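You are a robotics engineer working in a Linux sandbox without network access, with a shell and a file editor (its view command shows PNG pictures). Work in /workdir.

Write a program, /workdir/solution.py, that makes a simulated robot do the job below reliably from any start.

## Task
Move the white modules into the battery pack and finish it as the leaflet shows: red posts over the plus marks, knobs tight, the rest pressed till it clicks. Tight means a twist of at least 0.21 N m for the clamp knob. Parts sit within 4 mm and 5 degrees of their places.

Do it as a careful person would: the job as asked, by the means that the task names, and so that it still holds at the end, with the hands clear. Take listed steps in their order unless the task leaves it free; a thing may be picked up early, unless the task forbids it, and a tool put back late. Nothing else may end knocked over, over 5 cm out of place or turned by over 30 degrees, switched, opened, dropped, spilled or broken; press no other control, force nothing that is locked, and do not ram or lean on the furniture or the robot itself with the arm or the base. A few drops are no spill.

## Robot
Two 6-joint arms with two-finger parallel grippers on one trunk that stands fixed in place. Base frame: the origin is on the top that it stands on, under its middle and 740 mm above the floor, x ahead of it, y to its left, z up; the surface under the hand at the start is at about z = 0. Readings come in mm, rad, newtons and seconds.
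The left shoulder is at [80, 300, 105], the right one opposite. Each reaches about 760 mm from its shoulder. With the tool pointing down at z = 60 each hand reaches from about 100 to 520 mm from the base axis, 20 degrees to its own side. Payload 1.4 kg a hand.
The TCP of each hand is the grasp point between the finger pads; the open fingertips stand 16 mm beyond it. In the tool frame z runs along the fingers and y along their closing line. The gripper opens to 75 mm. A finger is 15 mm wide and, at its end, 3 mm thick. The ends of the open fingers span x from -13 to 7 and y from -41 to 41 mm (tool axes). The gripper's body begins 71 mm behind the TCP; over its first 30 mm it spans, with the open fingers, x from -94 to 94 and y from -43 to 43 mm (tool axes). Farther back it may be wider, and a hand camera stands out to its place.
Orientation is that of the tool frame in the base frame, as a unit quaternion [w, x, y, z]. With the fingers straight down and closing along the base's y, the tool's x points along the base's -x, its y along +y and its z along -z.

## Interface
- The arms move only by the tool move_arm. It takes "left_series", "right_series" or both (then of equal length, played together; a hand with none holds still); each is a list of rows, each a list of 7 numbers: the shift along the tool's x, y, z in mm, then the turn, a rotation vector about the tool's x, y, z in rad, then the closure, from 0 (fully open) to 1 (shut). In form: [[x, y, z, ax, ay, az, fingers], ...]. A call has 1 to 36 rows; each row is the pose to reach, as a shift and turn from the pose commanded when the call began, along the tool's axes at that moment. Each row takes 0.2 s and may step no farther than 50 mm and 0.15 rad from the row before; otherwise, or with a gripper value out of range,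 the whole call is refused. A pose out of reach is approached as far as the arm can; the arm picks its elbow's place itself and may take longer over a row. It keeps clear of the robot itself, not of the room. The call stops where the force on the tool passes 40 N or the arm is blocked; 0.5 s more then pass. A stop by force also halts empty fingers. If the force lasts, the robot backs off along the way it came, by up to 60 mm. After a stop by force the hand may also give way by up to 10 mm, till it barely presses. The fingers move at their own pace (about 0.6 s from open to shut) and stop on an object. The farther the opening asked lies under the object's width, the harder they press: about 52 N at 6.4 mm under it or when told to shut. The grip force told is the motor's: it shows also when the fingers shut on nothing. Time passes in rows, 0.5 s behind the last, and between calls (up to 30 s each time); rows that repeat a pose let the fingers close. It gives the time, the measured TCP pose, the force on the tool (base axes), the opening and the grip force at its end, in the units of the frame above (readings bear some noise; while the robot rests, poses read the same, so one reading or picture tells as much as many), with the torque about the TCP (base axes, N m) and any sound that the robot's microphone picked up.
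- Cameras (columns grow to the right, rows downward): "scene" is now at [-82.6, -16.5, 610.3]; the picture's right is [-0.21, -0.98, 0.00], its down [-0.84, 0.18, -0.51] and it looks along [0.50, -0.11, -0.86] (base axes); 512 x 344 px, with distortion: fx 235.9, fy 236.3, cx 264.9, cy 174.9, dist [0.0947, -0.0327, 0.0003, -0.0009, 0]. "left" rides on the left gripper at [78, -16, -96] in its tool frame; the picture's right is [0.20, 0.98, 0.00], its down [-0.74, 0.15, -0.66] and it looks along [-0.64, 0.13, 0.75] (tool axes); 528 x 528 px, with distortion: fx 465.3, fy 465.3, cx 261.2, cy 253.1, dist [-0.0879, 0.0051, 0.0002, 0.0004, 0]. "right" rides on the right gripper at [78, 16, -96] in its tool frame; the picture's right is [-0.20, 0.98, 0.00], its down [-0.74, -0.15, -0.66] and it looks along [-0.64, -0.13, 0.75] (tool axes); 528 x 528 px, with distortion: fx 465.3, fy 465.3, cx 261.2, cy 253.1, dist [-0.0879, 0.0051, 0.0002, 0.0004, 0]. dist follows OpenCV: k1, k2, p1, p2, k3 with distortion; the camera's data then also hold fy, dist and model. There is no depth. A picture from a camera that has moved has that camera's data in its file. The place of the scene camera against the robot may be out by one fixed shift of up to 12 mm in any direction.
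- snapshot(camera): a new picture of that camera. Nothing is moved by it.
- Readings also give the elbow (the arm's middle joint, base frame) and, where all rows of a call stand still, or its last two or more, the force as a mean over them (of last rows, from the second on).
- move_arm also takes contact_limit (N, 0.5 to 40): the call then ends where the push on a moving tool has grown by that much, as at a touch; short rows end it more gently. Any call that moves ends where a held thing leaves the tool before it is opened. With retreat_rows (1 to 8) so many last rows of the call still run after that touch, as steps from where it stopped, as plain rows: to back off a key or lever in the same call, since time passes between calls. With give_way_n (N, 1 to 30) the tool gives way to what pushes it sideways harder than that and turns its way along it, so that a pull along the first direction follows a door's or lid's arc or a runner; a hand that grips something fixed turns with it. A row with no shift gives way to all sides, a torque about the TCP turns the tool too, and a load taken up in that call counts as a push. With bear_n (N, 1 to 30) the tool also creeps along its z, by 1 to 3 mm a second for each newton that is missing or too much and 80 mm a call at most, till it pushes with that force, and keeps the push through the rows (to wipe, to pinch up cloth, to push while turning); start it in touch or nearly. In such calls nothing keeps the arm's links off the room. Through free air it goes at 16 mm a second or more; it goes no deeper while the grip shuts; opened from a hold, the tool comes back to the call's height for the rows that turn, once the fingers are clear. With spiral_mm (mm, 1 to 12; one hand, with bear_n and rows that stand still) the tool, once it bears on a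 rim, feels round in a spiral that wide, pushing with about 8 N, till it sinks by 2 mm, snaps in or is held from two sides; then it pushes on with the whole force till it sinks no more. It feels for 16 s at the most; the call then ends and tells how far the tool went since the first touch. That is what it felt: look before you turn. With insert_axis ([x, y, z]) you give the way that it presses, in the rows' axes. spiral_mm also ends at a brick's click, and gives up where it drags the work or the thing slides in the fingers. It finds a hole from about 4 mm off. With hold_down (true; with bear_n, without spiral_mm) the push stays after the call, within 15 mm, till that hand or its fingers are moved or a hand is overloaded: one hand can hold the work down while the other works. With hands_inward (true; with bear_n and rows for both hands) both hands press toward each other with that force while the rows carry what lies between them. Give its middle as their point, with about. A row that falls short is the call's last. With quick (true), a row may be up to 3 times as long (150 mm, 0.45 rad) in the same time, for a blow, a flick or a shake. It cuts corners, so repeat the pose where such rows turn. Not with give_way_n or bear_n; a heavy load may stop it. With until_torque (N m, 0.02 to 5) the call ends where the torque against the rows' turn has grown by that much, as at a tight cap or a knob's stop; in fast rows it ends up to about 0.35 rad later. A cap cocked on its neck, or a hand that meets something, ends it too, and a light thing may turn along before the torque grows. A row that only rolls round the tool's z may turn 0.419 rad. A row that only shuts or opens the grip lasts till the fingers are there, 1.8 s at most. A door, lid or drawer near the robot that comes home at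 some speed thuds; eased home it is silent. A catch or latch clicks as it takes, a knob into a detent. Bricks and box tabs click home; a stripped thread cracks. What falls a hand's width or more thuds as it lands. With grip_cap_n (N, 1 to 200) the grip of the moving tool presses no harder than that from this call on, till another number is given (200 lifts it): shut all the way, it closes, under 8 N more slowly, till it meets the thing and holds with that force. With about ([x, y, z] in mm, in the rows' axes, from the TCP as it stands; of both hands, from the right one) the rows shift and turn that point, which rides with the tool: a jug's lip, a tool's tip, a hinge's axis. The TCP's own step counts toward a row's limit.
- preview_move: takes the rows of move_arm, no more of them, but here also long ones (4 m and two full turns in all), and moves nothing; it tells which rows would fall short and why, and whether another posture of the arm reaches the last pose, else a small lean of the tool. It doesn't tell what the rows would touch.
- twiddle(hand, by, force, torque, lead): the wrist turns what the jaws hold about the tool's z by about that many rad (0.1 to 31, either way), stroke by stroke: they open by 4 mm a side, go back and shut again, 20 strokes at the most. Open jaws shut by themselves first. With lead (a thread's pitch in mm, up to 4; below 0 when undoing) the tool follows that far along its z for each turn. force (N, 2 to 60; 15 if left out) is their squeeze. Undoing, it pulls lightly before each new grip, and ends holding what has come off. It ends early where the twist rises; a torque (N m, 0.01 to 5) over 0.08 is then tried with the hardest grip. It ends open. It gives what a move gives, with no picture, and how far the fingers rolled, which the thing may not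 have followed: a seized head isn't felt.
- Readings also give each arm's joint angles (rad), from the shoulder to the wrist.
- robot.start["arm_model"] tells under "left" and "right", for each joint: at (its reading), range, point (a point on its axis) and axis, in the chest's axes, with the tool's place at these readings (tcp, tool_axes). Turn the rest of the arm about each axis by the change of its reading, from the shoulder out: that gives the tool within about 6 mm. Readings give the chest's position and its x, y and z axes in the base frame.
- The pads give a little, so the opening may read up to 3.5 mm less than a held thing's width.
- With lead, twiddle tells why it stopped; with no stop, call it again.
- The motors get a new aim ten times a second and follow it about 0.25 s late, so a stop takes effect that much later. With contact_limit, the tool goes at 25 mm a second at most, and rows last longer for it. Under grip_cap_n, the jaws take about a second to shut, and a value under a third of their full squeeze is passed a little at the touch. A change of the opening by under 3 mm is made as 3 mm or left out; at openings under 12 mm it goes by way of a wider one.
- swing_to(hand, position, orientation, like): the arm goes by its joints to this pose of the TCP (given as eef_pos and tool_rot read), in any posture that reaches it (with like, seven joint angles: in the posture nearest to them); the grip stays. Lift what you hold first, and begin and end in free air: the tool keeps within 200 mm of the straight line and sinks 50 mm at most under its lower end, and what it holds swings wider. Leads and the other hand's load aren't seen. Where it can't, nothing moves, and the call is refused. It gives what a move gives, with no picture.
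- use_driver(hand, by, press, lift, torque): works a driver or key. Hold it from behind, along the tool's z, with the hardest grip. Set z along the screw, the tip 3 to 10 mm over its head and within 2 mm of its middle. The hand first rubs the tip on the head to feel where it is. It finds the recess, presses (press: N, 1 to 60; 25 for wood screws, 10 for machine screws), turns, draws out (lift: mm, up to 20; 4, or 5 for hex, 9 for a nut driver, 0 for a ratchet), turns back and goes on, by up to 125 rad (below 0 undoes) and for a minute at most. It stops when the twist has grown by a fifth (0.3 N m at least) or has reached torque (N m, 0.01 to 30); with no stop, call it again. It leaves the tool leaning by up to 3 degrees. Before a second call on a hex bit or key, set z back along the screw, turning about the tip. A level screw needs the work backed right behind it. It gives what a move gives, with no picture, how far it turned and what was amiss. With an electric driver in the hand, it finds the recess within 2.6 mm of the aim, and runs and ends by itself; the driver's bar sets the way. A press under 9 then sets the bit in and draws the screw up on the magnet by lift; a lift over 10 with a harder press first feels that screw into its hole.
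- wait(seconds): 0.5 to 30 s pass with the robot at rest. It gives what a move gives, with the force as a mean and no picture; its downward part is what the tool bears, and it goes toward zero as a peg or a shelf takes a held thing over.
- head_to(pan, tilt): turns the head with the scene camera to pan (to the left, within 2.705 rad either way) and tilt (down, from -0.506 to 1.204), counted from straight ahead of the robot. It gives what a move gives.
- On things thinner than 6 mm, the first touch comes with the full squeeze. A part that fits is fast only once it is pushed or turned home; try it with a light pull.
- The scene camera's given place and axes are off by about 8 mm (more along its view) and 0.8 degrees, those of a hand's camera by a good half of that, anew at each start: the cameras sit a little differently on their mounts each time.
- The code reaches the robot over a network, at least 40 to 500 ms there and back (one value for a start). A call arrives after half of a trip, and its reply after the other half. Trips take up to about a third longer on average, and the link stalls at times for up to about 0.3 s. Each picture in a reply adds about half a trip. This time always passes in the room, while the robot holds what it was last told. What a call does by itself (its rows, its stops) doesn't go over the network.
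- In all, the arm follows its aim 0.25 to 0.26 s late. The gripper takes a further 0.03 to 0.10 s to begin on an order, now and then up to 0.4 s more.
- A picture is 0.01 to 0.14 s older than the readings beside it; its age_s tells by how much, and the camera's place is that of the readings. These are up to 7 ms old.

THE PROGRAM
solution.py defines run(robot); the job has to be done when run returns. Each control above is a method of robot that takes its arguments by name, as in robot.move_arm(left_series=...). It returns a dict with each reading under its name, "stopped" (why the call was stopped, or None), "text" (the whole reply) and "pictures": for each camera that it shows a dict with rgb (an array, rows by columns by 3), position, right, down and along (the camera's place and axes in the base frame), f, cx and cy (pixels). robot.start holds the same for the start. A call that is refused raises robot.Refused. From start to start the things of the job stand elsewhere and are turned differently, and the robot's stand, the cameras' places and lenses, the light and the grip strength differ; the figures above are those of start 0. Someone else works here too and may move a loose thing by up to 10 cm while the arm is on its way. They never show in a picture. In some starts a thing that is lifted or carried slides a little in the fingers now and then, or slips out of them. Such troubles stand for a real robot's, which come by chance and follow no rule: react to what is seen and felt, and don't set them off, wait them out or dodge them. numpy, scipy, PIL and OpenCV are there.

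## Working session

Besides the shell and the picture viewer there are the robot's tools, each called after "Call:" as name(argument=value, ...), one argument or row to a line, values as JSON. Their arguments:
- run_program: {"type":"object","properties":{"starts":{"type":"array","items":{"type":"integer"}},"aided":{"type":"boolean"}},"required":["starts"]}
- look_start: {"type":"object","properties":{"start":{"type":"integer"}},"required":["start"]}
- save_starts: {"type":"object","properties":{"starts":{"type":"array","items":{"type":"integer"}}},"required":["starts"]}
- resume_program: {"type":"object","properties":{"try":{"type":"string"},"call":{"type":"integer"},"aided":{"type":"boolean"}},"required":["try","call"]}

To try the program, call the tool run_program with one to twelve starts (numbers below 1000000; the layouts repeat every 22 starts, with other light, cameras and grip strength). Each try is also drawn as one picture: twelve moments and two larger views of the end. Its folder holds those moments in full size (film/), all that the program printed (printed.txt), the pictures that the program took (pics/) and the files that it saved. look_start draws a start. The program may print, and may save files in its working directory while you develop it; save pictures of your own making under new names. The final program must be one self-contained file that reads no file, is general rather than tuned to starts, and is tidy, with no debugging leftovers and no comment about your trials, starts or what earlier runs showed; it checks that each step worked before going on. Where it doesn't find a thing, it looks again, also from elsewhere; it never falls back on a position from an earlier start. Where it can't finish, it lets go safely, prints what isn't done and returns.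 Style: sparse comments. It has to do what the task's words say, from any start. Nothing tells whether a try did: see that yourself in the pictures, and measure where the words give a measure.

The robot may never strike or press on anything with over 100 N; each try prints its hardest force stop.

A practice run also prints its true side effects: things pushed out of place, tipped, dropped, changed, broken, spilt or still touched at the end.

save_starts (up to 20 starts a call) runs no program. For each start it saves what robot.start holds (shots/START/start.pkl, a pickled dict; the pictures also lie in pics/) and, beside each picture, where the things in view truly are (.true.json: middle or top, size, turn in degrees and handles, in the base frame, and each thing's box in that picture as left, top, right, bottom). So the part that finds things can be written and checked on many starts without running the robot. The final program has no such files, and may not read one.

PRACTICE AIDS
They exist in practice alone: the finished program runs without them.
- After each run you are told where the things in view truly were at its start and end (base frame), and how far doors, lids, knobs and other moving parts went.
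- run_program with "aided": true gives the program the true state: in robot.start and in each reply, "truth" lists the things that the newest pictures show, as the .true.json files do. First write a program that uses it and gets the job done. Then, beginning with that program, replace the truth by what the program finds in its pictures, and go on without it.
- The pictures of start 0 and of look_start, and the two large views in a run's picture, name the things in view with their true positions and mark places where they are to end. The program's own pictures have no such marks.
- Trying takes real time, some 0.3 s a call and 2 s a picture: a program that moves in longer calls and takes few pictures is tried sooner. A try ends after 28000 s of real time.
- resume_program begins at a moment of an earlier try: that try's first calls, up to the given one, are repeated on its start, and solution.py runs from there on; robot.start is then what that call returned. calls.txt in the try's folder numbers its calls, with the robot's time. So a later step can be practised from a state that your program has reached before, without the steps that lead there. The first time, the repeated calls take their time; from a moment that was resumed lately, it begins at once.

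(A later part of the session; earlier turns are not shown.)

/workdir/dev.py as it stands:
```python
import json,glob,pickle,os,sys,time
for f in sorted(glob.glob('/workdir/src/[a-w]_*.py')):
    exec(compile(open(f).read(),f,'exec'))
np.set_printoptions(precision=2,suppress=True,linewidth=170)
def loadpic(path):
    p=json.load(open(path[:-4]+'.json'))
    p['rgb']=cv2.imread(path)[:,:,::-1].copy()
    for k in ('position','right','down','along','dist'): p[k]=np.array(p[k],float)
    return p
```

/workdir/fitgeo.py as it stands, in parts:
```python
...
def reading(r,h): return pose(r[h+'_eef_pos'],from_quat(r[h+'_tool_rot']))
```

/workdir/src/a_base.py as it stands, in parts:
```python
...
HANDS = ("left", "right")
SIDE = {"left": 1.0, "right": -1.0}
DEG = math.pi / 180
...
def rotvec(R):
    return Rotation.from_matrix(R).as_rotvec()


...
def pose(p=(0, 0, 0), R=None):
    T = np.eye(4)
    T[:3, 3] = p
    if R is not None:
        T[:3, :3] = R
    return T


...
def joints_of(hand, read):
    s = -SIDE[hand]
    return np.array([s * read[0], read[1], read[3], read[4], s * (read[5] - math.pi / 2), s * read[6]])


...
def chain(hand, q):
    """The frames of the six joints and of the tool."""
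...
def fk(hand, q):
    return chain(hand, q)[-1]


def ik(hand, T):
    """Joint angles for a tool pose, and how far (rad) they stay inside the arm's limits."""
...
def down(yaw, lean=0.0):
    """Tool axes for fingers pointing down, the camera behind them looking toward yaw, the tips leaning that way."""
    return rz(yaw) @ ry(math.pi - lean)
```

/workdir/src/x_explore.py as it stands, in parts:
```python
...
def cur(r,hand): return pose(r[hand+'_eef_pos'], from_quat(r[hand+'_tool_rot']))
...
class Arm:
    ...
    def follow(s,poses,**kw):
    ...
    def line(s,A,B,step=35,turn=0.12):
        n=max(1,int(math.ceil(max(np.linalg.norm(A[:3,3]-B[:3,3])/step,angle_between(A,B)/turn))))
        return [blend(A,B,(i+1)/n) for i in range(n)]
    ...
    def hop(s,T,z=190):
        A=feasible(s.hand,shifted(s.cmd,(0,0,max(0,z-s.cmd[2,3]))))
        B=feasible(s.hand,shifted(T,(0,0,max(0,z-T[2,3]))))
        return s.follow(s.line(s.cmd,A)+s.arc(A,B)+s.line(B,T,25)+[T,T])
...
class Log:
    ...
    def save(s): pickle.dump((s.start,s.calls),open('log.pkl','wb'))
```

View /workdir/v/m.png

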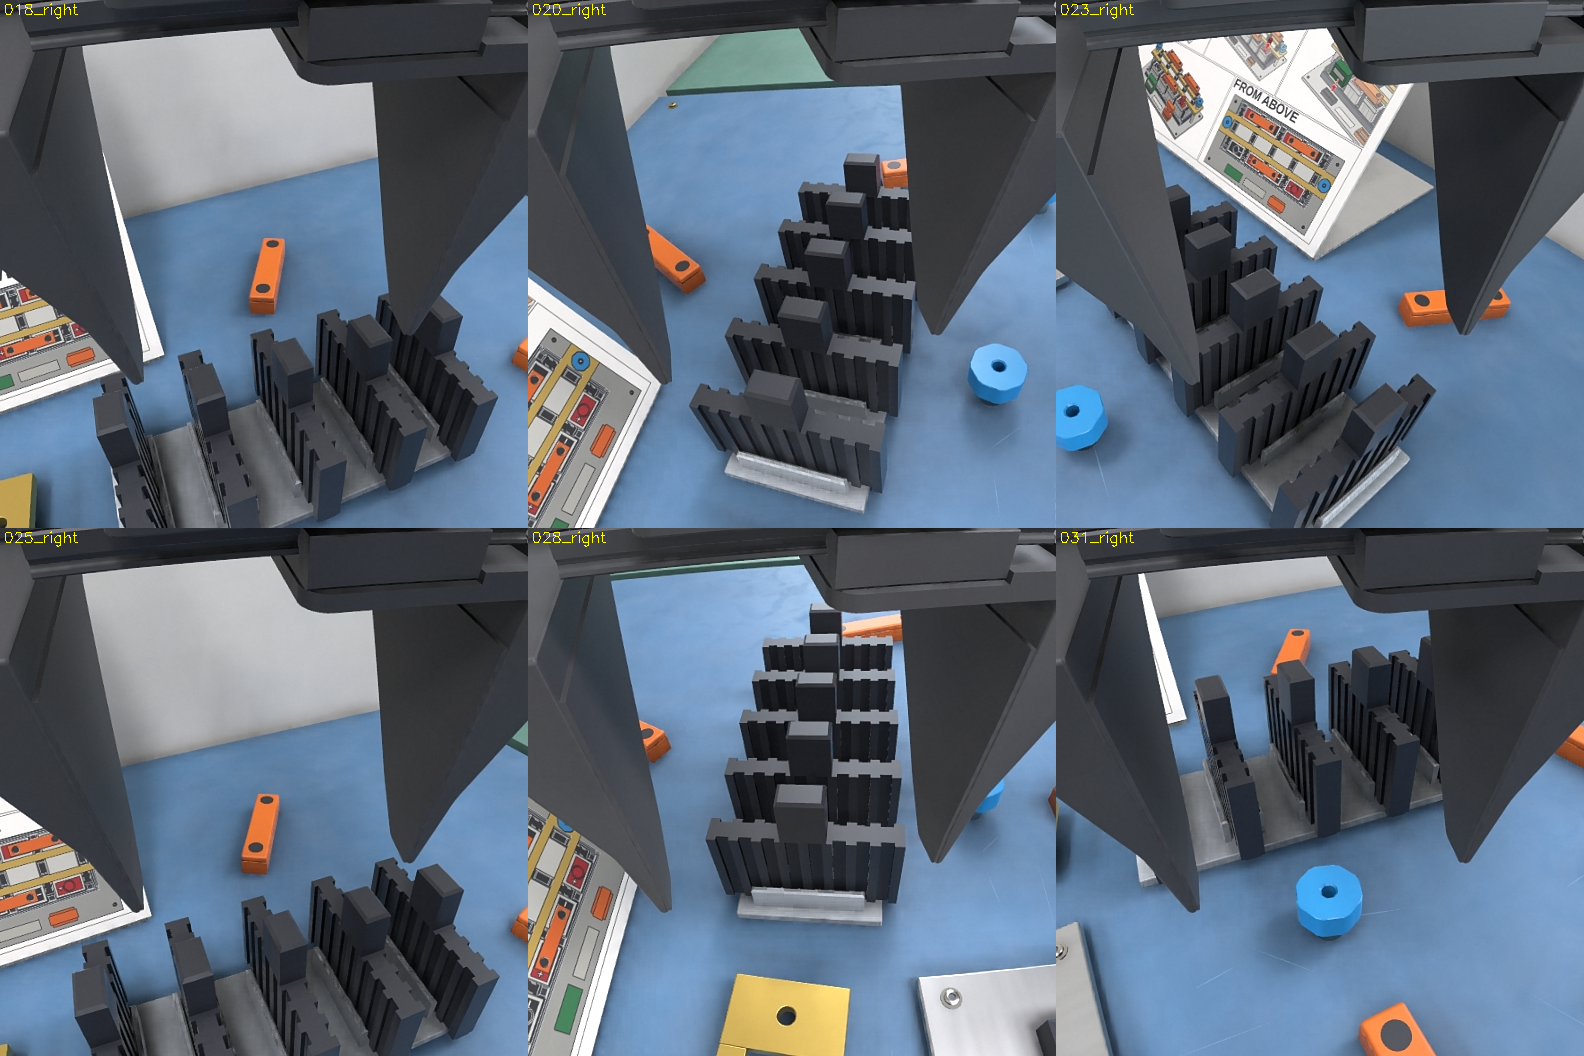

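View /workdir/v/m2.png

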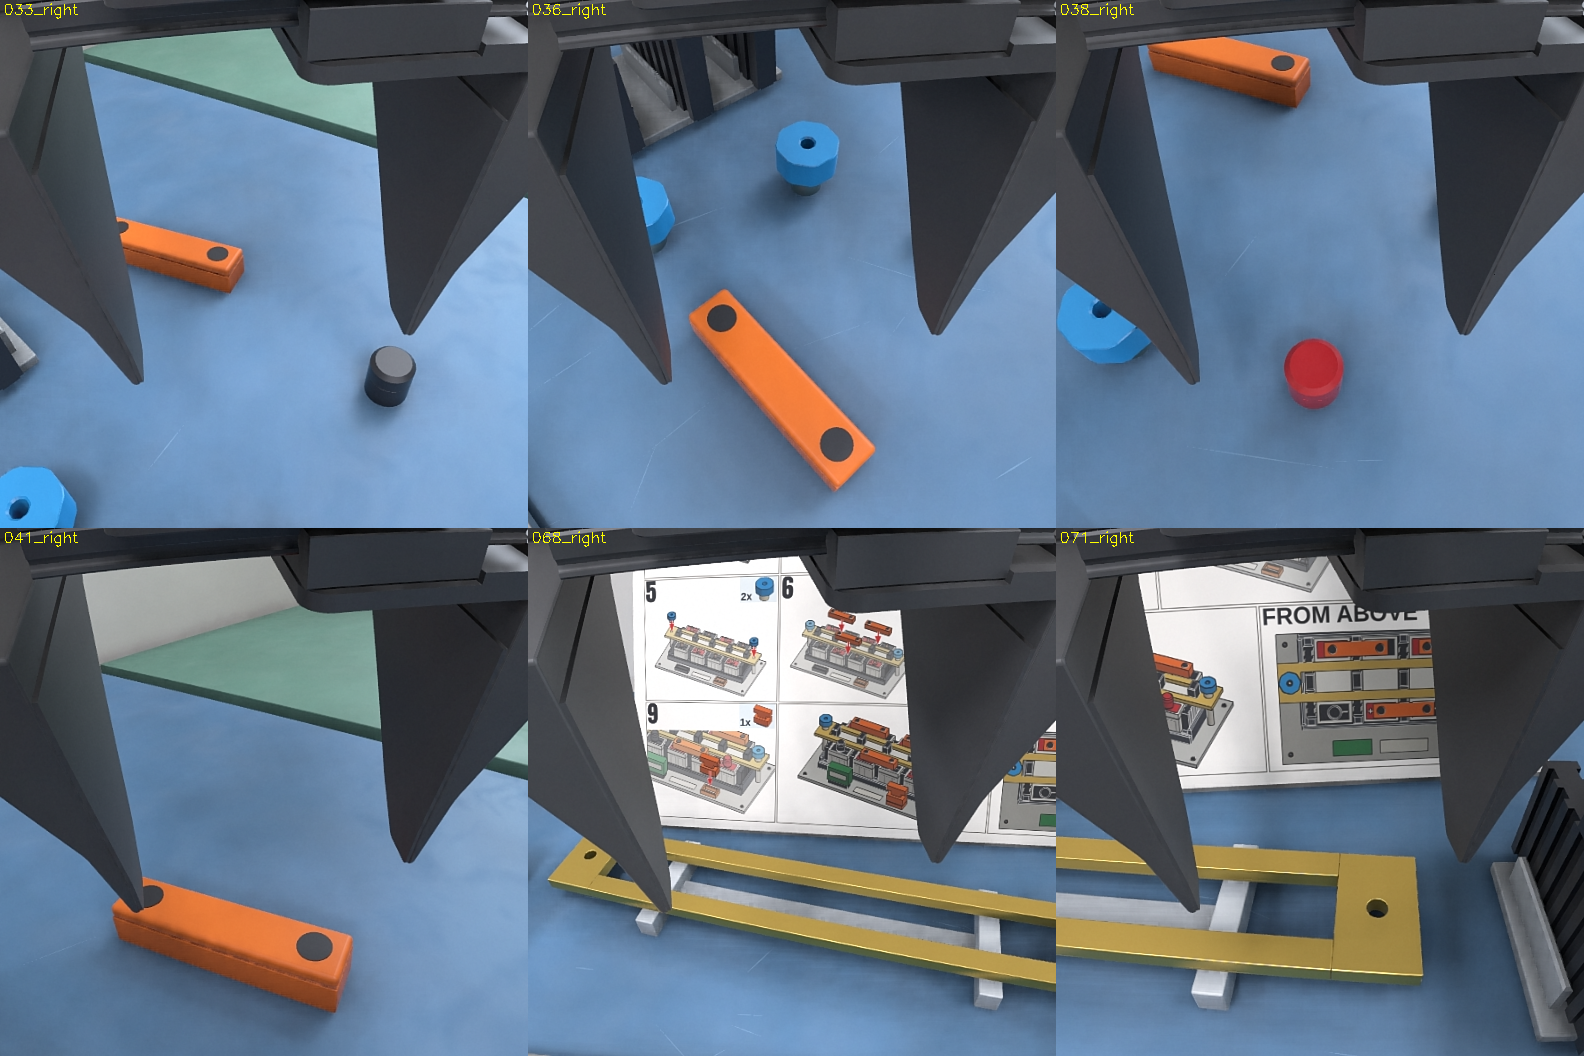

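```bash
cd /workdir && python - <<'E'
import json,glob,collections
N=collections.defaultdict(list)
for f in sorted(glob.glob('shots/*/pics/*.true.json')):
    d=json.load(open(f))
    for t in d if isinstance(d,list) else d.get('things',d):
        N[t['name']].append((f.split('/')[1],t))
for n,l in N.items():
    print(n,len(l),collections.Counter((tuple(t['size']),t['tilt'],tuple(t['foot_top_z'])) for s,t in l).most_common(6))
for n in N:
    if n not in ('pack chassis', 'pack module', 'cooling spacer', 'clamp frame', 'clamp knob', 'busbar link', 'terminal cap'):
        for s,t in N[n][:12]: print(s,t)
E
cat runs/004_start0/printed.txt | tail -30
```

```text
pack chassis 60 [(((352.0, 180.0, 84.0), 0, (0.0, 84.0)), 60)]
pack module 234 [(((50.0, 116.0, 72.0), 0, (0.0, 72.0)), 234)]
cooling spacer 300 [(((13.0, 95.0, 81.0), 0, (6.0, 87.0)), 300)]
clamp frame 60 [(((352.0, 54.0, 8.0), 0, (14.0, 22.0)), 60)]
clamp knob 111 [(((30.0, 29.0, 30.0), 0, (0.0, 30.0)), 111)]
busbar link 174 [(((88.0, 20.0, 18.0), 0, (0.0, 18.0)), 174)]
terminal cap 18 [(((20.0, 20.0, 21.0), 0, (0.0, 21.0)), 18)]
cell monitor 3 [(((56.0, 22.0, 50.0), 90, (0.0, 22.0)), 3)]
10 {'name': 'cell monitor', 'centre': [411.0, 420.0, 11.0], 'size': [56.0, 22.0, 50.0], 'yaw': 2.0, 'tilt': 90, 'foot_top_z': [0.0, 22.0], 'box': [443, 83, 546, 214]}
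10 {'name': 'cell monitor', 'centre': [411.0, 420.0, 11.0], 'size': [56.0, 22.0, 50.0], 'yaw': 2.0, 'tilt': 90, 'foot_top_z': [0.0, 22.0]}
10 {'name': 'cell monitor', 'centre': [411.0, 420.0, 11.0], 'size': [56.0, 22.0, 50.0], 'yaw': 2.0, 'tilt': 90, 'foot_top_z': [0.0, 22.0], 'box': [133, 114, 151, 131]}
(300, -600, 15) [-4.6  0.7 10.6] [-0.8  -0.06 -0.32] 57.5
(250, -429, 9) [-1.3 -3.5  8.5] [ 0.1  -0.44  0.17] 62.0
(256, -540, 9) [0.2 4.3 8.5] [-0.04 -0.88 -0.81] 66.8
(395, -650, 9) [-5. -3. 14.] [-0.75  0.09  0.18] 71.7
(293, -150, 10) [8.1 1.2 3. ] [ 0.9  -2.49  0.31] 77.8
(293, -240, 10) [-1.3  2.5  5. ] [ 0.34 -0.34 -0.65] 81.4
(293, -60, 10) [-0.3 -5.2  9.7] [ 0.1  -0.62  0.28] 85.9
(293, -150, 10) [6.5 3.9 6.2] [ 0.72 -2.65 -0.49] 90.8
(360, -150, 10) [-2.9 -1.   8.5] [-0.05 -0.58  0.85] 96.6
(360, -220, 10) [-2.6  3.8  8.4] [ 0.64 -0.18 -0.43] 100.9
(350, -80, 10) [-2.7 -0.3  7.7] [0.66 0.01 0.61] 105.4
(300, -310, 40) [-2.9 -0.6  6.1] [ 0.12 -0.16  0.77] 111.6
(230, -200, 10) [ 0.4 -0.5  5.5] [ 1.12 -0.26  0.12] 117.5
(477, -137, 20) [-3.5 -1.2  5.4] [ 1.01 -0.21 -1.14] 121.8
(460, -280, 20) [-3.2  0.8 10.3] [ 0.27 -0.67 -0.68] 125.9
(460, -280, 20) [-1.9 -0.1  9.4] [-0.74 -0.56 -0.7 ] 131.3
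(284, 208, 50) [-3.  -0.5  3.1] [-0.7   0.42 -0.42] 140.7
(284, 208, 50) [-2.9  0.6  5.2] [ 0.54 -0.31  0.43] 145.4
(427, 112, 50) [3.2 4.8 9.3] [ 0.14 -1.79 -0.24] 149.8
(427, 112, 50) [-5.9  2.   8.8] [ 0.66 -0.51  0.18] 154.7
(427, 112, 40) [-1.5  0.6 -4. ] [ 0.52  2.25 -0.75] 160.2
(255, 301, 14) [-1.3  1.4  5.6] [1.16 0.17 0.07] 165.0
(255, 301, 14) [-2.7 -3.6  6.8] [-0.81 -0.1  -0.37] 170.9
(255, 301, 14) [-0.5 -1.6  4.6] [-0.98  0.25  0.62] 176.3
(395, 360, 14) [-1.2 -1.8  6.3] [ 0.87 -0.53  0.33] 181.0
(395, 360, 14) [-1.2 -3.6  6.3] [-0.9   0.11 -0.93] 186.5
(395, 360, 14) [-3.1  2.2  7.8] [1.   0.43 0.44] 193.2
(360, 285, 9) [-0.3  0.9  8.3] [-0.89 -0.33 -0.26] 198.3
(280, 10, 30) [-4.6  1.7  6.7] [-0.56  0.59  0.76] 203.7
(490, 20, 20) [-1.1 -1.9  7.1] [-0.42 -0.29 -0.97] 208.3
```

```bash
cd /workdir && cat > src/x_run.py <<'E'
def run(robot):
    robot=Log(robot)
    A={h:Arm(robot,h) for h in HANDS}
    L=A['left'];h='left'
    def go(q,n=1,tag=None):
        robot.note=(tag,q.copy());L.follow([fk(h,q)]*n);robot.note=None
    for k,T in enumerate((pose((330,380,130),down(0.2)),pose((420,20,140),down(0.0,0.1)))):
        L.hop(T)
        q0=ik(h,T)[0]
        for d in list(np.arange(0,2.61,0.2))+list(np.arange(2.4,-2.61,-0.2))+list(np.arange(-2.0,2.61,0.6)):
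            go(q0+d*DEG*np.array([1,1,-1,1,1,1]),2,('step',k))
        for d in (-2.5,2.5,-2.5,2.5):
            go(q0+d*DEG*np.array([1,1,-1,1,1,1]),1,('jump',k))
            robot.note=(('rest',k),None);robot.wait(seconds=0.5);robot.wait(seconds=3);robot.note=None
    print(robot.preview_move(left_series=[[0,0,10,0,0,0,0]]))
    print(robot.preview_move(left_series=[[0,0,-900,0,0,0,0]]))
    L.hop(pose((450,450,40),down(0.2)));L.grip=1.0;L.follow([L.cmd]*3)
    def show(r): print(r['text']);print('Q',(joints_of(h,r['left_joint angles'])/DEG).round(2),(ik(h,cur(r,h))[0]/DEG).round(2))
    show(L.r)
    robot.note=('touch',None)
    show(robot.move_arm(left_series=[[0,0,5*i,0,0,0,1] for i in range(1,14)],contact_limit=10))
    show(robot.move_arm(left_series=[[0,0,0,0,0,0,1]]*3))
    show(robot.move_arm(left_series=[[0,0,0,0,0,0,1]]*10,bear_n=20))
    show(robot.move_arm(left_series=[[0,0,0,0,0,0,1]]*3))
    show(robot.move_arm(left_series=[[0,0,0,0,0,0,1]]*10,bear_n=30,hold_down=True))
    show(robot.move_arm(left_series=[[0,0,0,0,0,0,1]]*3))
    for i in range(8): show(robot.move_arm(left_series=[[0,0,5,0,0,0,1]]*2))
    show(robot.move_arm(left_series=[[0,0,-20*i,0,0,0,1] for i in range(1,5)]))
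    robot.save()
E
cat src/a_base.py src/x_explore.py src/x_run.py > solution.py
```

```text
(no output)
```

Call:
run_program(
  starts=[0],
)

```text
start 0: the program ran to its end; ended at 219 s after 141 calls; force stops 0; side effects: none; picture: runs/007_start0/film.png
truly, at the start (base frame, mm): pack chassis middle [293.0, -150.0, 42.0], turned 95.0 degrees; pack module middle [167.0, 98.0, 36.0], turned -110.0 degrees; pack module middle [284.0, 208.0, 36.0], turned -100.0 degrees; pack module middle [427.0, 112.0, 36.0], turned -103.0 degrees; pack module middle [636.0, 200.0, 36.0], turned -49.0 degrees; cooling spacer middle [449.0, -369.0, 47.0], turned -94.0 degrees; cooling spacer middle [446.0, -413.0, 47.0], turned -94.0 degrees; cooling spacer middle [443.0, -457.0, 47.0], turned -94.0 degrees; cooling spacer middle [441.0, -501.0, 47.0], turned -94.0 degrees; cooling spacer middle [438.0, -545.0, 47.0], turned -94.0 degrees; clamp frame middle [477.0, -137.0, 18.0], turned -97.0 degrees; clamp knob middle [348.0, -430.0, 15.0], turned 135.0 degrees; clamp knob middle [306.0, -609.0, 15.0], turned 11.0 degrees; busbar link middle [395.0, -650.0, 9.0], turned -166.0 degrees; busbar link middle [250.0, -429.0, 9.0], turned -180.0 degrees; busbar link middle [604.0, -516.0, 9.0], turned 148.0 degrees
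truly, at the end (base frame, mm): pack chassis middle [293.0, -150.0, 42.0], turned 95.0 degrees; pack module middle [167.0, 98.0, 36.0], turned -110.0 degrees; pack module middle [284.0, 208.0, 36.0], turned -100.0 degrees; pack module middle [427.0, 112.0, 36.0], turned -103.0 degrees; pack module middle [636.0, 200.0, 36.0], turned -49.0 degrees; cooling spacer middle [449.0, -369.0, 47.0], turned -94.0 degrees; cooling spacer middle [446.0, -413.0, 47.0], turned -94.0 degrees; cooling spacer middle [443.0, -457.0, 47.0], turned -94.0 degrees; cooling spacer middle [441.0, -501.0, 47.0], turned -94.0 degrees; cooling spacer middle [438.0, -545.0, 47.0], turned -94.0 degrees; clamp frame middle [477.0, -137.0, 18.0], turned -97.0 degrees; clamp knob middle [348.0, -430.0, 15.0], turned 135.0 degrees; clamp knob middle [306.0, -609.0, 15.0], turned 11.0 degrees; busbar link middle [395.0, -650.0, 9.0], turned -166.0 degrees; busbar link middle [250.0, -429.0, 9.0], turned -180.0 degrees; busbar link middle [604.0, -516.0, 9.0], turned 148.0 degrees
7, 0.74, 0.0, 1.236, 1.038, 1.417, -0.133]
left_elbow: [245.1, 371.1, 299.9]
right_eef_pos: [187.9, -630.4, 117.3]
right_tool_rot: [-0.003, 0.011, 1.0, 0.001]
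right_contact_force: [-0.2, 0.3, 0.2]
right_torque: [-0.02, -0.01, -0.01]
right_finger_gap: 75.0
right_grasp_force: 0.1
right_joint angles: [-1.089, 0.396, 0.0, 1.381, 1.37, 1.576, -1.068]
right_elbow: [116.3, -408.0, 349.0]
left joints allow a turn about the tool's z of: [1.92, -2.269]
chest position: [-0.1, -0.1, 105.2]
chest axes: [[1.0, 0.0, 0.0001], [0.0, 1.0, 0.0001], [-0.0001, -0.0001, 1.0]]
head pan, tilt: [-0.209, 1.031]
stops so far: 1
Q [21.03 42.4  70.82 59.47  8.81  7.62] [21.02 42.39 70.84 59.5   8.73  7.65]
t: 216.9
left_eef_pos: [471.9, 437.3, 15.4]
left_tool_rot: [0.08, -0.111, 0.989, -0.058]
left_contact_force: [1.2, 1.2, 7.1]
left_torque: [-0.07, 0.12, -0.02]
left_finger_gap: 0.0
left_grasp_force: 36.6
left_joint angles: [-0.367, 0.74, 0.0, 1.236, 1.038, 1.417, -0.133]
left_elbow: [245.1, 371.1, 299.9]
right_eef_pos: [187.9, -630.4, 117.3]
right_tool_rot: [-0.003, 0.011, 1.0, 0.001]
right_contact_force: [0.1, -0.9, 0.3]
right_torque: [0.0, -0.01, -0.02]
right_finger_gap: 75.0
right_grasp_force: 0.1
right_joint angles: [-1.089, 0.396, 0.0, 1.381, 1.37, 1.576, -1.068]
right_elbow: [116.3, -408.0, 349.0]
left joints allow a turn about the tool's z of: [1.92, -2.269]
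chest position: [-0.1, -0.1, 105.2]
chest axes: [[1.0, 0.0, 0.0001], [0.0, 1.0, 0.0001], [-0.0001, -0.0001, 1.0]]
head pan, tilt: [-0.209, 1.031]
stops so far: 1
Q [21.03 42.4  70.82 59.47  8.81  7.62] [21.   42.39 70.89 59.45  8.73  7.64]
t: 218.6
left_eef_pos: [466.5, 443.2, 58.0]
left_tool_rot: [0.068, -0.115, 0.989, -0.061]
left_contact_force: [0.2, -0.2, -1.1]
left_torque: [0.05, -0.1, 0.1]
left_finger_gap: 0.0
left_grasp_force: 36.2
left_joint angles: [-0.382, 0.738, 0.0, 1.072, 1.232, 1.417, -0.143]
left_elbow: [243.2, 374.1, 300.0]
right_eef_pos: [187.9, -630.5, 117.3]
right_tool_rot: [-0.003, 0.011, 1.0, 0.001]
right_contact_force: [-0.4, 0.2, 0.7]
right_torque: [0.02, 0.01, -0.02]
right_finger_gap: 75.0
right_grasp_force: 0.1
right_joint angles: [-1.089, 0.396, 0.0, 1.381, 1.37, 1.576, -1.068]
right_elbow: [116.3, -408.0, 349.0]
left joints allow a turn about the tool's z of: [1.92, -2.269]
chest position: [-0.1, -0.1, 105.2]
chest axes: [[1.0, 0.0, 0.0], [0.0, 1.0, 0.0], [0.0, 0.0, 1.0]]
head pan, tilt: [-0.209, 1.031]
stops so far: 1
Q [21.89 42.28 61.42 70.59  8.81  8.19] [21.96 42.33 61.36 70.59  8.8   8.25]
```

```bash
cd /workdir && grep -v -E "^right|^chest|^head|elbow|^stops|allow a turn|joint angles|grasp_force|finger_gap|tool_rot" runs/007_start0/printed.txt | cut -c1-700 | head -120; python -c "import matplotlib; print(matplotlib.__version__)"; cat t9.py
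```

```text
left hand out of reach, approached as far as the arm can row 16 (row 16: joint 4 at its end (1 is at the shoulder); short by 15.0 mm and 0.105 rad)
{'stopped': None, 'text': 'every row is in reach', 'every row is in reach': '', 'pictures': {}}
{'stopped': None, 'text': 'left hand would fall short: row 1 (row 1: joint 4 at its end (1 is at the shoulder); short by 878.0 mm and 0.0 rad; no clear posture reaches the last pose from here)', 'left hand would fall short': 'row 1 (row 1: joint 4 at its end (1 is at the shoulder); short by 878.0 mm and 0.0 rad; no clear posture reaches the last pose from here)', 'pictures': {}}
t: 193.0
left_eef_pos: [460.8, 436.1, 30.9]
left_contact_force: [-4.1, -2.0, 0.0]
left_mean force: [-4.56, -1.29, -0.59]
left_torque: [-0.04, 0.06, 0.02]
Q [21.49 41.6  68.93 64.69  9.38  9.  ] [21.49 41.49 69.05 64.49  9.33  8.97]
t: 196.0
left_eef_pos: [471.9, 437.8, 16.3]
left_contact_force: [1.5, -0.1, 2.4]
left_torque: [0.07, -0.03, -0.03]
stopped in row 10 (left hand): the force on the tool changed by as much as was asked; the commanded pose now lies on the row's line, as far along as the tool got
Q [21.2  42.91 69.79 60.5   9.38  8.88] [21.16 42.88 69.88 60.46  9.32  8.96]
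t: 197.5
left_eef_pos: [471.8, 437.8, 16.3]
left_contact_force: [-2.2, -1.2, -0.4]
left_mean force: [-2.42, -1.08, -0.08]
left_torque: [-0.01, -0.06, 0.05]
Q [21.2  42.97 69.79 60.62  9.38  8.88] [21.2  42.9  69.87 60.49  9.43  9.  ]
t: 200.4
left_eef_pos: [472.1, 437.1, 14.4]
left_contact_force: [-0.4, 3.7, 17.6]
left_mean force: [0.98, 2.55, 10.83]
left_torque: [-0.05, 0.15, -0.12]
Q [21.08 42.91 70.42 59.87  9.38  8.82] [21.09 42.81 70.43 59.84  9.33  8.76]
t: 201.9
left_eef_pos: [472.1, 437.1, 14.4]
left_contact_force: [-0.1, 3.2, 17.5]
left_mean force: [0.07, 3.91, 17.86]
left_torque: [-0.07, 0.16, -0.09]
Q [21.08 42.91 70.42 59.87  9.38  8.71] [21.09 42.81 70.43 59.84  9.33  8.76]
t: 204.8
left_eef_pos: [472.2, 437.1, 13.0]
left_contact_force: [-3.9, 4.1, 27.8]
left_mean force: [-2.16, 3.7, 24.61]
left_still pressing with: 30
left_torque: [-0.06, 0.21, -0.13]
Q [21.08 42.8  70.87 59.3   9.21  8.19] [21.09 42.71 70.92 59.27  9.23  8.28]
t: 206.3
left_eef_pos: [472.2, 437.1, 13.0]
left_contact_force: [-5.2, 3.8, 28.5]
left_mean force: [-4.45, 3.45, 28.27]
left_torque: [-0.09, 0.24, -0.16]
Q [21.08 42.8  70.87 59.3   9.21  8.19] [21.09 42.71 70.92 59.27  9.23  8.28]
t: 207.6
left_eef_pos: [472.0, 436.9, 12.1]
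left_contact_force: [-6.1, 4.5, 30.9]
left_torque: [-0.08, 0.2, -0.18]
Q [21.03 42.8  70.99 59.19  9.1   8.08] [21.08 42.8  70.99 59.21  9.18  8.05]
t: 209.0
left_eef_pos: [471.7, 436.7, 10.0]
left_contact_force: [-6.7, 3.4, 30.1]
left_torque: [-0.07, 0.14, -0.14]
Q [21.03 43.09 70.99 59.19  9.1   8.02] [21.04 43.16 70.86 59.3   9.09  8.04]
t: 210.3
left_eef_pos: [471.4, 436.6, 8.1]
left_contact_force: [-6.9, 4.3, 31.7]
left_torque: [-0.09, 0.18, -0.15]
Q [21.03 43.37 70.87 59.19  8.98  7.91] [21.04 43.28 71.1  59.04  9.05  7.83]
t: 211.6
left_eef_pos: [471.4, 436.6, 7.8]
left_contact_force: [-8.9, 2.3, 34.1]
left_torque: [-0.07, 0.16, -0.19]
Q [21.03 43.37 70.99 59.19  8.98  7.79] [21.   43.38 71.   59.11  8.9   7.69]
t: 212.9
left_eef_pos: [471.4, 436.5, 7.6]
left_contact_force: [-10.5, 3.7, 34.5]
left_torque: [-0.06, 0.1, -0.13]
Q [21.03 43.37 70.99 59.07  8.93  7.68] [20.99 43.38 71.05 59.07  8.9   7.67]
t: 214.3
left_eef_pos: [472.0, 437.2, 15.5]
left_contact_force: [0.2, -0.2, 3.0]
left_torque: [0.04, 0.07, -0.03]
stopped in row 2 (left hand): the arm was blocked (hand on something outside); the commanded pose is now the measured one
Q [21.03 42.4  70.82 59.47  8.81  7.62] [20.98 42.52 70.65 59.68  8.7   7.62]
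t: 215.6
left_eef_pos: [471.9, 437.4, 15.6]
left_contact_force: [1.1, 1.0, 5.1]
left_torque: [-0.04, 0.08, 0.0]
Q [21.03 42.4  70.82 59.47  8.81  7.62] [21.02 42.39 70.84 59.5   8.73  7.65]
t: 216.9
left_eef_pos: [471.9, 437.3, 15.4]
left_contact_force: [1.2, 1.2, 7.1]
left_torque: [-0.07, 0.12, -0.02]
Q [21.03 42.4  70.82 59.47  8.81  7.62] [21.   42.39 70.89 59.45  8.73  7.64]
t: 218.6
left_eef_pos: [466.5, 443.2, 58.0]
left_contact_force: [0.2, -0.2, -1.1]
left_torque: [0.05, -0.1, 0.1]
Q [21.89 42.28 61.42 70.59  8.81  8.19] [21.96 42.33 61.36 70.59  8.8   8.25]
exec(open('t8.py').read().split("def links")[0])
im=np.full((6*130,1500,3),255,np.uint8)
col=0
for s in (3,5,10,17):
  for h in HANDS:
    O=[o for o in K if o['s']==s and o['h']==h]
    E=np.array([(o['qc']-o['q6'])/DEG for o in O]);G=np.array([o['g'] for o in O])
    print(s,h,'max',E.max(0),'min',E.min(0))
    for j in range(6):
        cv2.line(im,(0,j*130+65),(1500,j*130+65),(200,200,200))
        cv2.line(im,(col*187,0),(col*187,800),(0,0,0))
        for e,g in zip(E[:,j],G[:,j]):
            cv2.circle(im,(int(col*187+93+85*g/max(1e-6,np.abs(G[:,j]).max())),int(j*130+65-e*30)),2,(0,0,255),-1)
    col+=1
cv2.imwrite('v/m.png',im)
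st,calls=pickle.load(open(f'runs/005_start3/log.pkl','rb'))
for i,(n,kw,r,note) in enumerate(calls):
    if n=='wait' and i<75:
        a=calls[i-1][2];h='left';print((ik(h,reading(r,h))[0]-ik(h,reading(a,h))[0])/DEG,r['left_mean force'],r['left_torque'])Traceback (most recent call last):
  File "<string>", line 1, in <module>
    import matplotlib; print(matplotlib.__version__)
    ^^^^^^^^^^^^^^^^^
ModuleNotFoundError: No module named 'matplotlib'
```

```bash
cd /workdir && cat > plot.py <<'E'
import cv2,numpy as np
COL=[(0,0,255),(255,0,0),(0,160,0),(0,160,255),(200,0,200),(0,0,0),(160,160,0),(100,100,100)]
def panel(series,title='',w=400,h=280,line=True):
    im=np.full((h,w,3),255,np.uint8)
    X=np.concatenate([np.asarray(s[0],float) for s in series]);Y=np.concatenate([np.asarray(s[1],float) for s in series])
    x0,x1,y0,y1=X.min(),X.max()+1e-9,Y.min(),Y.max()+1e-9
    f=lambda x,y:(int(45+(x-x0)/(x1-x0)*(w-55)),int(h-20-(y-y0)/(y1-y0)*(h-40)))
    for lo,hi,ax in ((x0,x1,0),(y0,y1,1)):
        st=10**np.floor(np.log10((hi-lo)/2));st*=[1,2,5][int((hi-lo)/st>8)+int((hi-lo)/st>16)]
        for t in np.arange(np.ceil(lo/st),np.floor(hi/st)+1)*st:
            a,b=(f(t,y0),f(t,y1)) if ax==0 else (f(x0,t),f(x1,t))
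            cv2.line(im,a,b,(225,225,225) if abs(t)>1e-9 else (170,170,170));cv2.putText(im,'%g'%round(t,6),(a[0]-8,a[1]+14) if ax==0 else (2,a[1]+4),0,0.35,(0,0,0))
    for k,(x,y) in enumerate(series):
        P=[f(a,b) for a,b in zip(x,y)]
        for i,p in enumerate(P):
            cv2.circle(im,p,2,COL[k%8],-1)
            if line and i: cv2.line(im,P[i-1],p,COL[k%8],1,cv2.LINE_AA)
    cv2.putText(im,title,(50,13),0,0.45,(0,0,0));return im
def grid(ims,cols,out='v/m.png'):
    ims=list(ims)
    while len(ims)%cols: ims.append(np.zeros_like(ims[0]))
    cv2.imwrite(out,np.vstack([np.hstack(ims[i:i+cols]) for i in range(0,len(ims),cols)]))
E
cat > t10.py <<'E'
exec(open('fitgeo.py').read());from plot import *
st,calls=pickle.load(open('runs/007_start0/log.pkl','rb'));h='left'
def jac(h,q):
    F=chain(h,q);ax=[2,1,1,1,0,2];p=F[-1][:3,3]
    return np.array([np.r_[np.cross(F[j][:3,ax[j]],p-F[j][:3,3]),F[j][:3,ax[j]]] for j in range(6)]).T
ims=[]
for k in (0,1):
    C=[(note[1],ik(h,reading(r,h))[0],r) for n,kw,r,note in calls if note and note[0] in(('step',k),('jump',k))]
    c=np.array([x[0] for x in C])/DEG;q=np.array([x[1] for x in C])/DEG
    tau=np.array([jac(h,x[1]).T@np.r_[np.array(x[2]['left_contact_force'])/1000,x[2]['left_torque']] for x in C])
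    print(c[0])
    ims+=[panel([(c[:,j]-c[0,j],q[:,j]-c[0,j])],f'j{j}',260,260) for j in range(6)]
    if k==0: ims+=[panel([(c[:,j]-q[:,j],tau[:,j])],f'tau{j}',260,260,False) for j in range(6)]
    for i,(n,kw,r,note) in enumerate(calls):
        if note and note[0] in (('rest',k),('jump',k)): print(note[0],ik(h,reading(r,h))[0]/DEG-c[0])
grid(ims,6)
for n,kw,r,note in calls:
    if any('reach' in k for k in r): print([(k,r[k]) for k in r if 'reach' in k],len(kw['left_series']))
E
python t10.py
```

```text
[15.82 11.65 90.58 77.77  0.    4.36]
('jump', 0) [-2.33 -0.74  1.47 -0.62 -0.83 -1.32]
('rest', 0) [-2.4  -0.9   1.42 -1.09 -1.54 -1.84]
('rest', 0) [-2.41 -0.95  1.48 -1.09 -1.54 -1.85]
('jump', 0) [ 2.05  1.23 -1.35  0.53  0.85  0.89]
('rest', 0) [ 2.2   1.25 -1.34  1.04  1.67  1.73]
('rest', 0) [ 2.22  1.3  -1.44  1.08  1.67  1.75]
('jump', 0) [-2.54 -0.74  1.35 -0.37 -0.73 -1.52]
('rest', 0) [-2.57 -1.05  1.32 -1.03 -1.4  -2.13]
('rest', 0) [-2.56 -1.1   1.39 -1.06 -1.4  -2.12]
('jump', 0) [ 2.04  1.61 -1.82  0.84  0.81  0.76]
('rest', 0) [ 2.15  1.67 -1.82  1.54  1.58  1.34]
('rest', 0) [ 2.16  1.63 -1.85  1.49  1.61  1.35]
[-35.87  58.34  13.76 103.25  -3.35 -35.74]
('jump', 1) [ -1.96 -22.14  34.28 -23.47  -0.75  -1.05]
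('rest', 1) [ -2.   -22.28  34.49 -23.77  -1.28  -1.48]
('rest', 1) [ -2.   -22.26  34.45 -23.73  -1.28  -1.48]
('jump', 1) [  2.96 -21.82  34.16 -23.49   1.55   1.46]
('rest', 1) [  3.11 -21.67  33.97 -23.34   2.57   2.15]
('rest', 1) [  3.1  -21.66  33.99 -23.36   2.56   2.14]
('jump', 1) [ -2.28 -21.98  34.23 -23.62  -0.53  -0.94]
('rest', 1) [ -2.38 -22.12  34.43 -23.77  -1.45  -1.6 ]
('rest', 1) [ -2.37 -22.05  34.24 -23.66  -1.44  -1.59]
('jump', 1) [  3.1  -20.85  32.63 -22.59   1.49   1.36]
('rest', 1) [  3.12 -20.92  32.89 -22.67   2.22   1.98]
('rest', 1) [  3.09 -20.88  32.82 -22.64   2.21   1.95]
[('left hand out of reach, approached as far as the arm can', 'row 16 (row 16: joint 4 at its end (1 is at the shoulder); short by 15.0 mm and 0.105 rad)')] 19
[('every row is in reach', '')] 1
```

View /workdir/v/m.png

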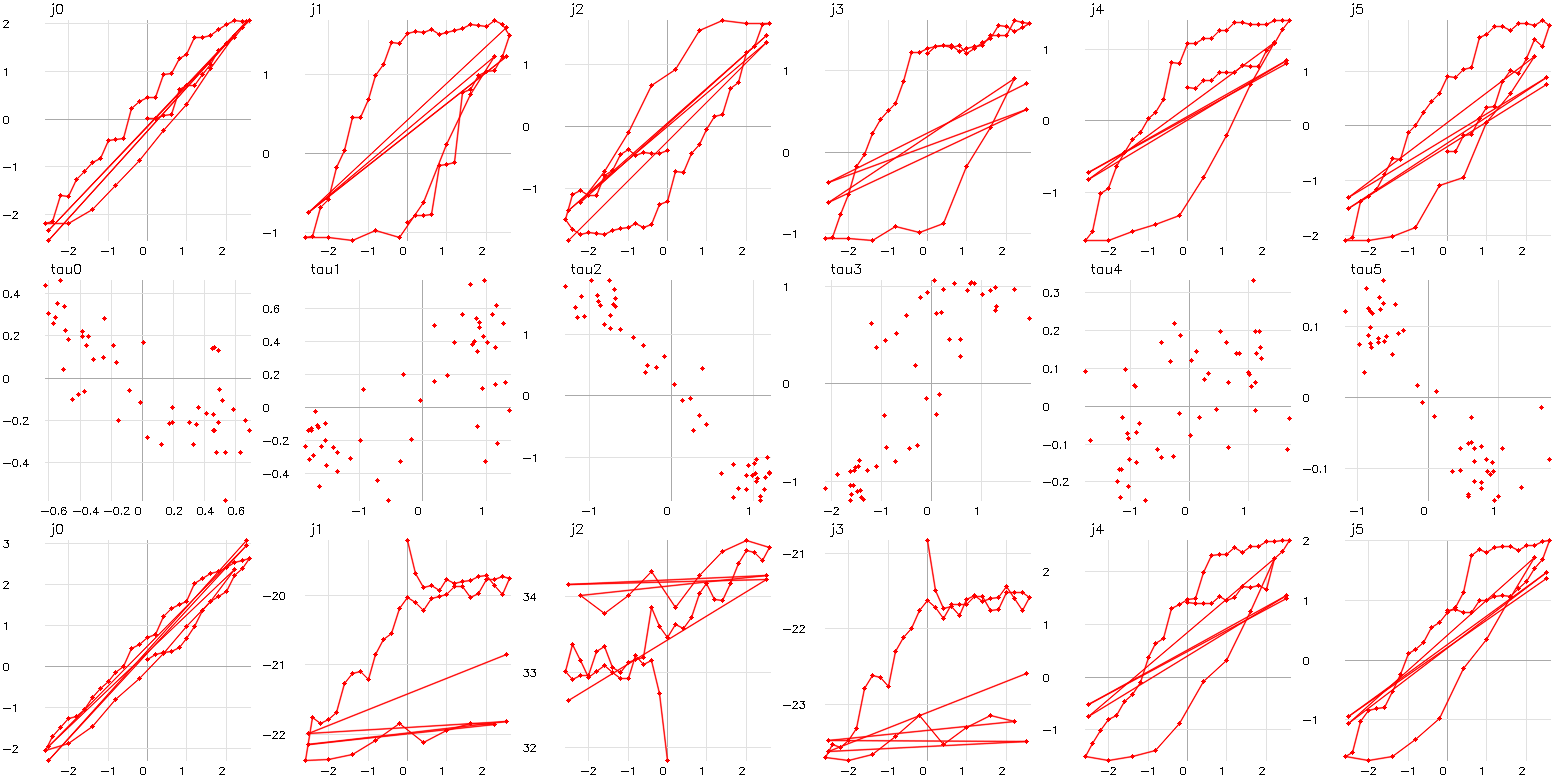

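```bash
cd /workdir && cat > t10.py <<'E'
exec(open('fitgeo.py').read());from plot import *
st,calls=pickle.load(open('runs/007_start0/log.pkl','rb'));h='right'
R=[r for n,kw,r,note in calls if 'right_eef_pos' in r][20:]
print(R[0]['right_eef_pos'],R[0]['right_tool_rot'],R[0]['right_joint angles'])
np.set_printoptions(precision=3)
P=np.array([r['right_eef_pos'] for r in R]);print(P.std(0))
T0=reading(R[0],h);print(np.std([rotvec(reading(r,h)[:3,:3]@T0[:3,:3].T)/DEG for r in R],0))
Q=np.array([joints_of(h,r['right_joint angles'])/DEG for r in R]);print(Q.std(0),Q.mean(0))
Q=np.array([ik(h,reading(r,h))[0]/DEG for r in R]);print(Q.std(0),Q.mean(0))
print(np.std([r['right_contact_force'] for r in R],0),np.std([r['right_torque'] for r in R],0))
p=st['pictures']['left'];print({k:v for k,v in p.items() if k!='rgb'})
print([ (r['t']) for r in R[:12]])
print(list(st))
E
python t10.py
cat > src/x_run.py <<'E'
def run(robot):
    robot=Log(robot)
    A={h:Arm(robot,h) for h in HANDS}
    for h in HANDS:
      L=A[h]
      def go(Q,tag=None):
        robot.note=(tag,h,np.array(Q));L.follow([fk(h,q) for q in Q])
        robot.note=('rest',h,None);robot.wait(seconds=1.5);robot.note=None
      T=pose((330,380*SIDE[h],200),down(0.2*SIDE[h],0.6))
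      L.hop(T,230);q0=ik(h,T)[0]
      d=DEG*np.array([2,1.5,-2,1.5,1.5,1.5])
      go([q0-3*d*t for t in (1/3,2/3,1)])
      s=1
      for lead in (0,0,1,1,2,2):
        go([q0+s*d*(t+(lead if t<3 else 0)) for t in range(-2,4)] if lead<2 else [q0+s*d*t for t in (-1,1,2,3,4,5,5,3)],('ramp',lead,s));s=-s
      for pad in (1,1,2,2,3,3):
        go([q0+s*d*t for t in (-2,-1,0,0.5)],('pre',pad,s))
        go([q0+s*d*3]*pad,('step',pad,s));s=-s
    robot.save()
E
cat src/a_base.py src/x_explore.py src/x_run.py > solution.py
```

```text
[187.6, -630.6, 117.2] [-0.004, 0.011, 1.0, 0.001] [-1.091, 0.396, 0.0, 1.381, 1.37, 1.576, -1.068]
[0.056 0.018 0.044]
[0.001 0.051 0.   ]
[0.021 0.    0.    0.    0.    0.   ] [-62.506  22.689  79.125  78.495   0.298 -61.192]
[0.015 0.02  0.01  0.013 0.045 0.015] [-62.484  22.825  78.902  78.551   0.276 -61.223]
[0.463 0.491 0.54 ] [0.02  0.018 0.021]
{'position': array([321.5, 277.9, 212.9]), 'right': array([-0.207,  0.978, -0.02 ]), 'down': array([0.733, 0.169, 0.659]), 'along': array([ 0.648,  0.122, -0.752]), 'f': 465.3, 'cx': 261.2, 'cy': 253.1, 'fy': 465.3, 'dist': array([-0.088,  0.005,  0.   ,  0.   ,  0.   ]), 'model': 'radial', 'age_s': 0.046}
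[29.3, 30.6, 31.9, 33.2, 34.5, 35.9, 37.2, 38.5, 39.8, 41.1, 42.4, 43.7]
['stopped', 'text', 't', 'left_eef_pos', 'left_tool_rot', 'left_contact_force', 'left_torque', 'left_finger_gap', 'left_grasp_force', 'left_joint angles', 'left_elbow', 'right_eef_pos', 'right_tool_rot', 'right_contact_force', 'right_torque', 'right_finger_gap', 'right_grasp_force', 'right_joint angles', 'right_elbow', 'chest position', 'chest axes', 'head pan, tilt', 'pictures', 'arm_model']
```

Call:
run_program(
  starts=[0],
)

```text
start 0: the program ran to its end; ended at 167 s after 78 calls; force stops 0; side effects: none; picture: runs/008_start0/film.png
truly, at the start (base frame, mm): pack chassis middle [293.0, -150.0, 42.0], turned 95.0 degrees; pack module middle [167.0, 98.0, 36.0], turned -110.0 degrees; pack module middle [284.0, 208.0, 36.0], turned -100.0 degrees; pack module middle [427.0, 112.0, 36.0], turned -103.0 degrees; pack module middle [636.0, 200.0, 36.0], turned -49.0 degrees; cooling spacer middle [449.0, -369.0, 47.0], turned -94.0 degrees; cooling spacer middle [446.0, -413.0, 47.0], turned -94.0 degrees; cooling spacer middle [443.0, -457.0, 47.0], turned -94.0 degrees; cooling spacer middle [441.0, -501.0, 47.0], turned -94.0 degrees; cooling spacer middle [438.0, -545.0, 47.0], turned -94.0 degrees; clamp frame middle [477.0, -137.0, 18.0], turned -97.0 degrees; clamp knob middle [348.0, -430.0, 15.0], turned 135.0 degrees; clamp knob middle [306.0, -609.0, 15.0], turned 11.0 degrees; busbar link middle [395.0, -650.0, 9.0], turned -166.0 degrees; busbar link middle [250.0, -429.0, 9.0], turned -180.0 degrees; busbar link middle [604.0, -516.0, 9.0], turned 148.0 degrees
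truly, at the end (base frame, mm): pack chassis middle [293.0, -150.0, 42.0], turned 95.0 degrees; pack module middle [167.0, 98.0, 36.0], turned -110.0 degrees; pack module middle [284.0, 208.0, 36.0], turned -100.0 degrees; pack module middle [427.0, 112.0, 36.0], turned -103.0 degrees; pack module middle [636.0, 200.0, 36.0], turned -49.0 degrees; cooling spacer middle [449.0, -369.0, 47.0], turned -94.0 degrees; cooling spacer middle [446.0, -413.0, 47.0], turned -94.0 degrees; cooling spacer middle [443.0, -457.0, 47.0], turned -94.0 degrees; cooling spacer middle [441.0, -501.0, 47.0], turned -94.0 degrees; cooling spacer middle [438.0, -545.0, 47.0], turned -94.0 degrees; clamp frame middle [477.0, -137.0, 18.0], turned -97.0 degrees; clamp knob middle [348.0, -430.0, 15.0], turned 135.0 degrees; clamp knob middle [306.0, -609.0, 15.0], turned 11.0 degrees; busbar link middle [395.0, -650.0, 9.0], turned -166.0 degrees; busbar link middle [250.0, -429.0, 9.0], turned -180.0 degrees; busbar link middle [604.0, -516.0, 9.0], turned 148.0 degrees
```

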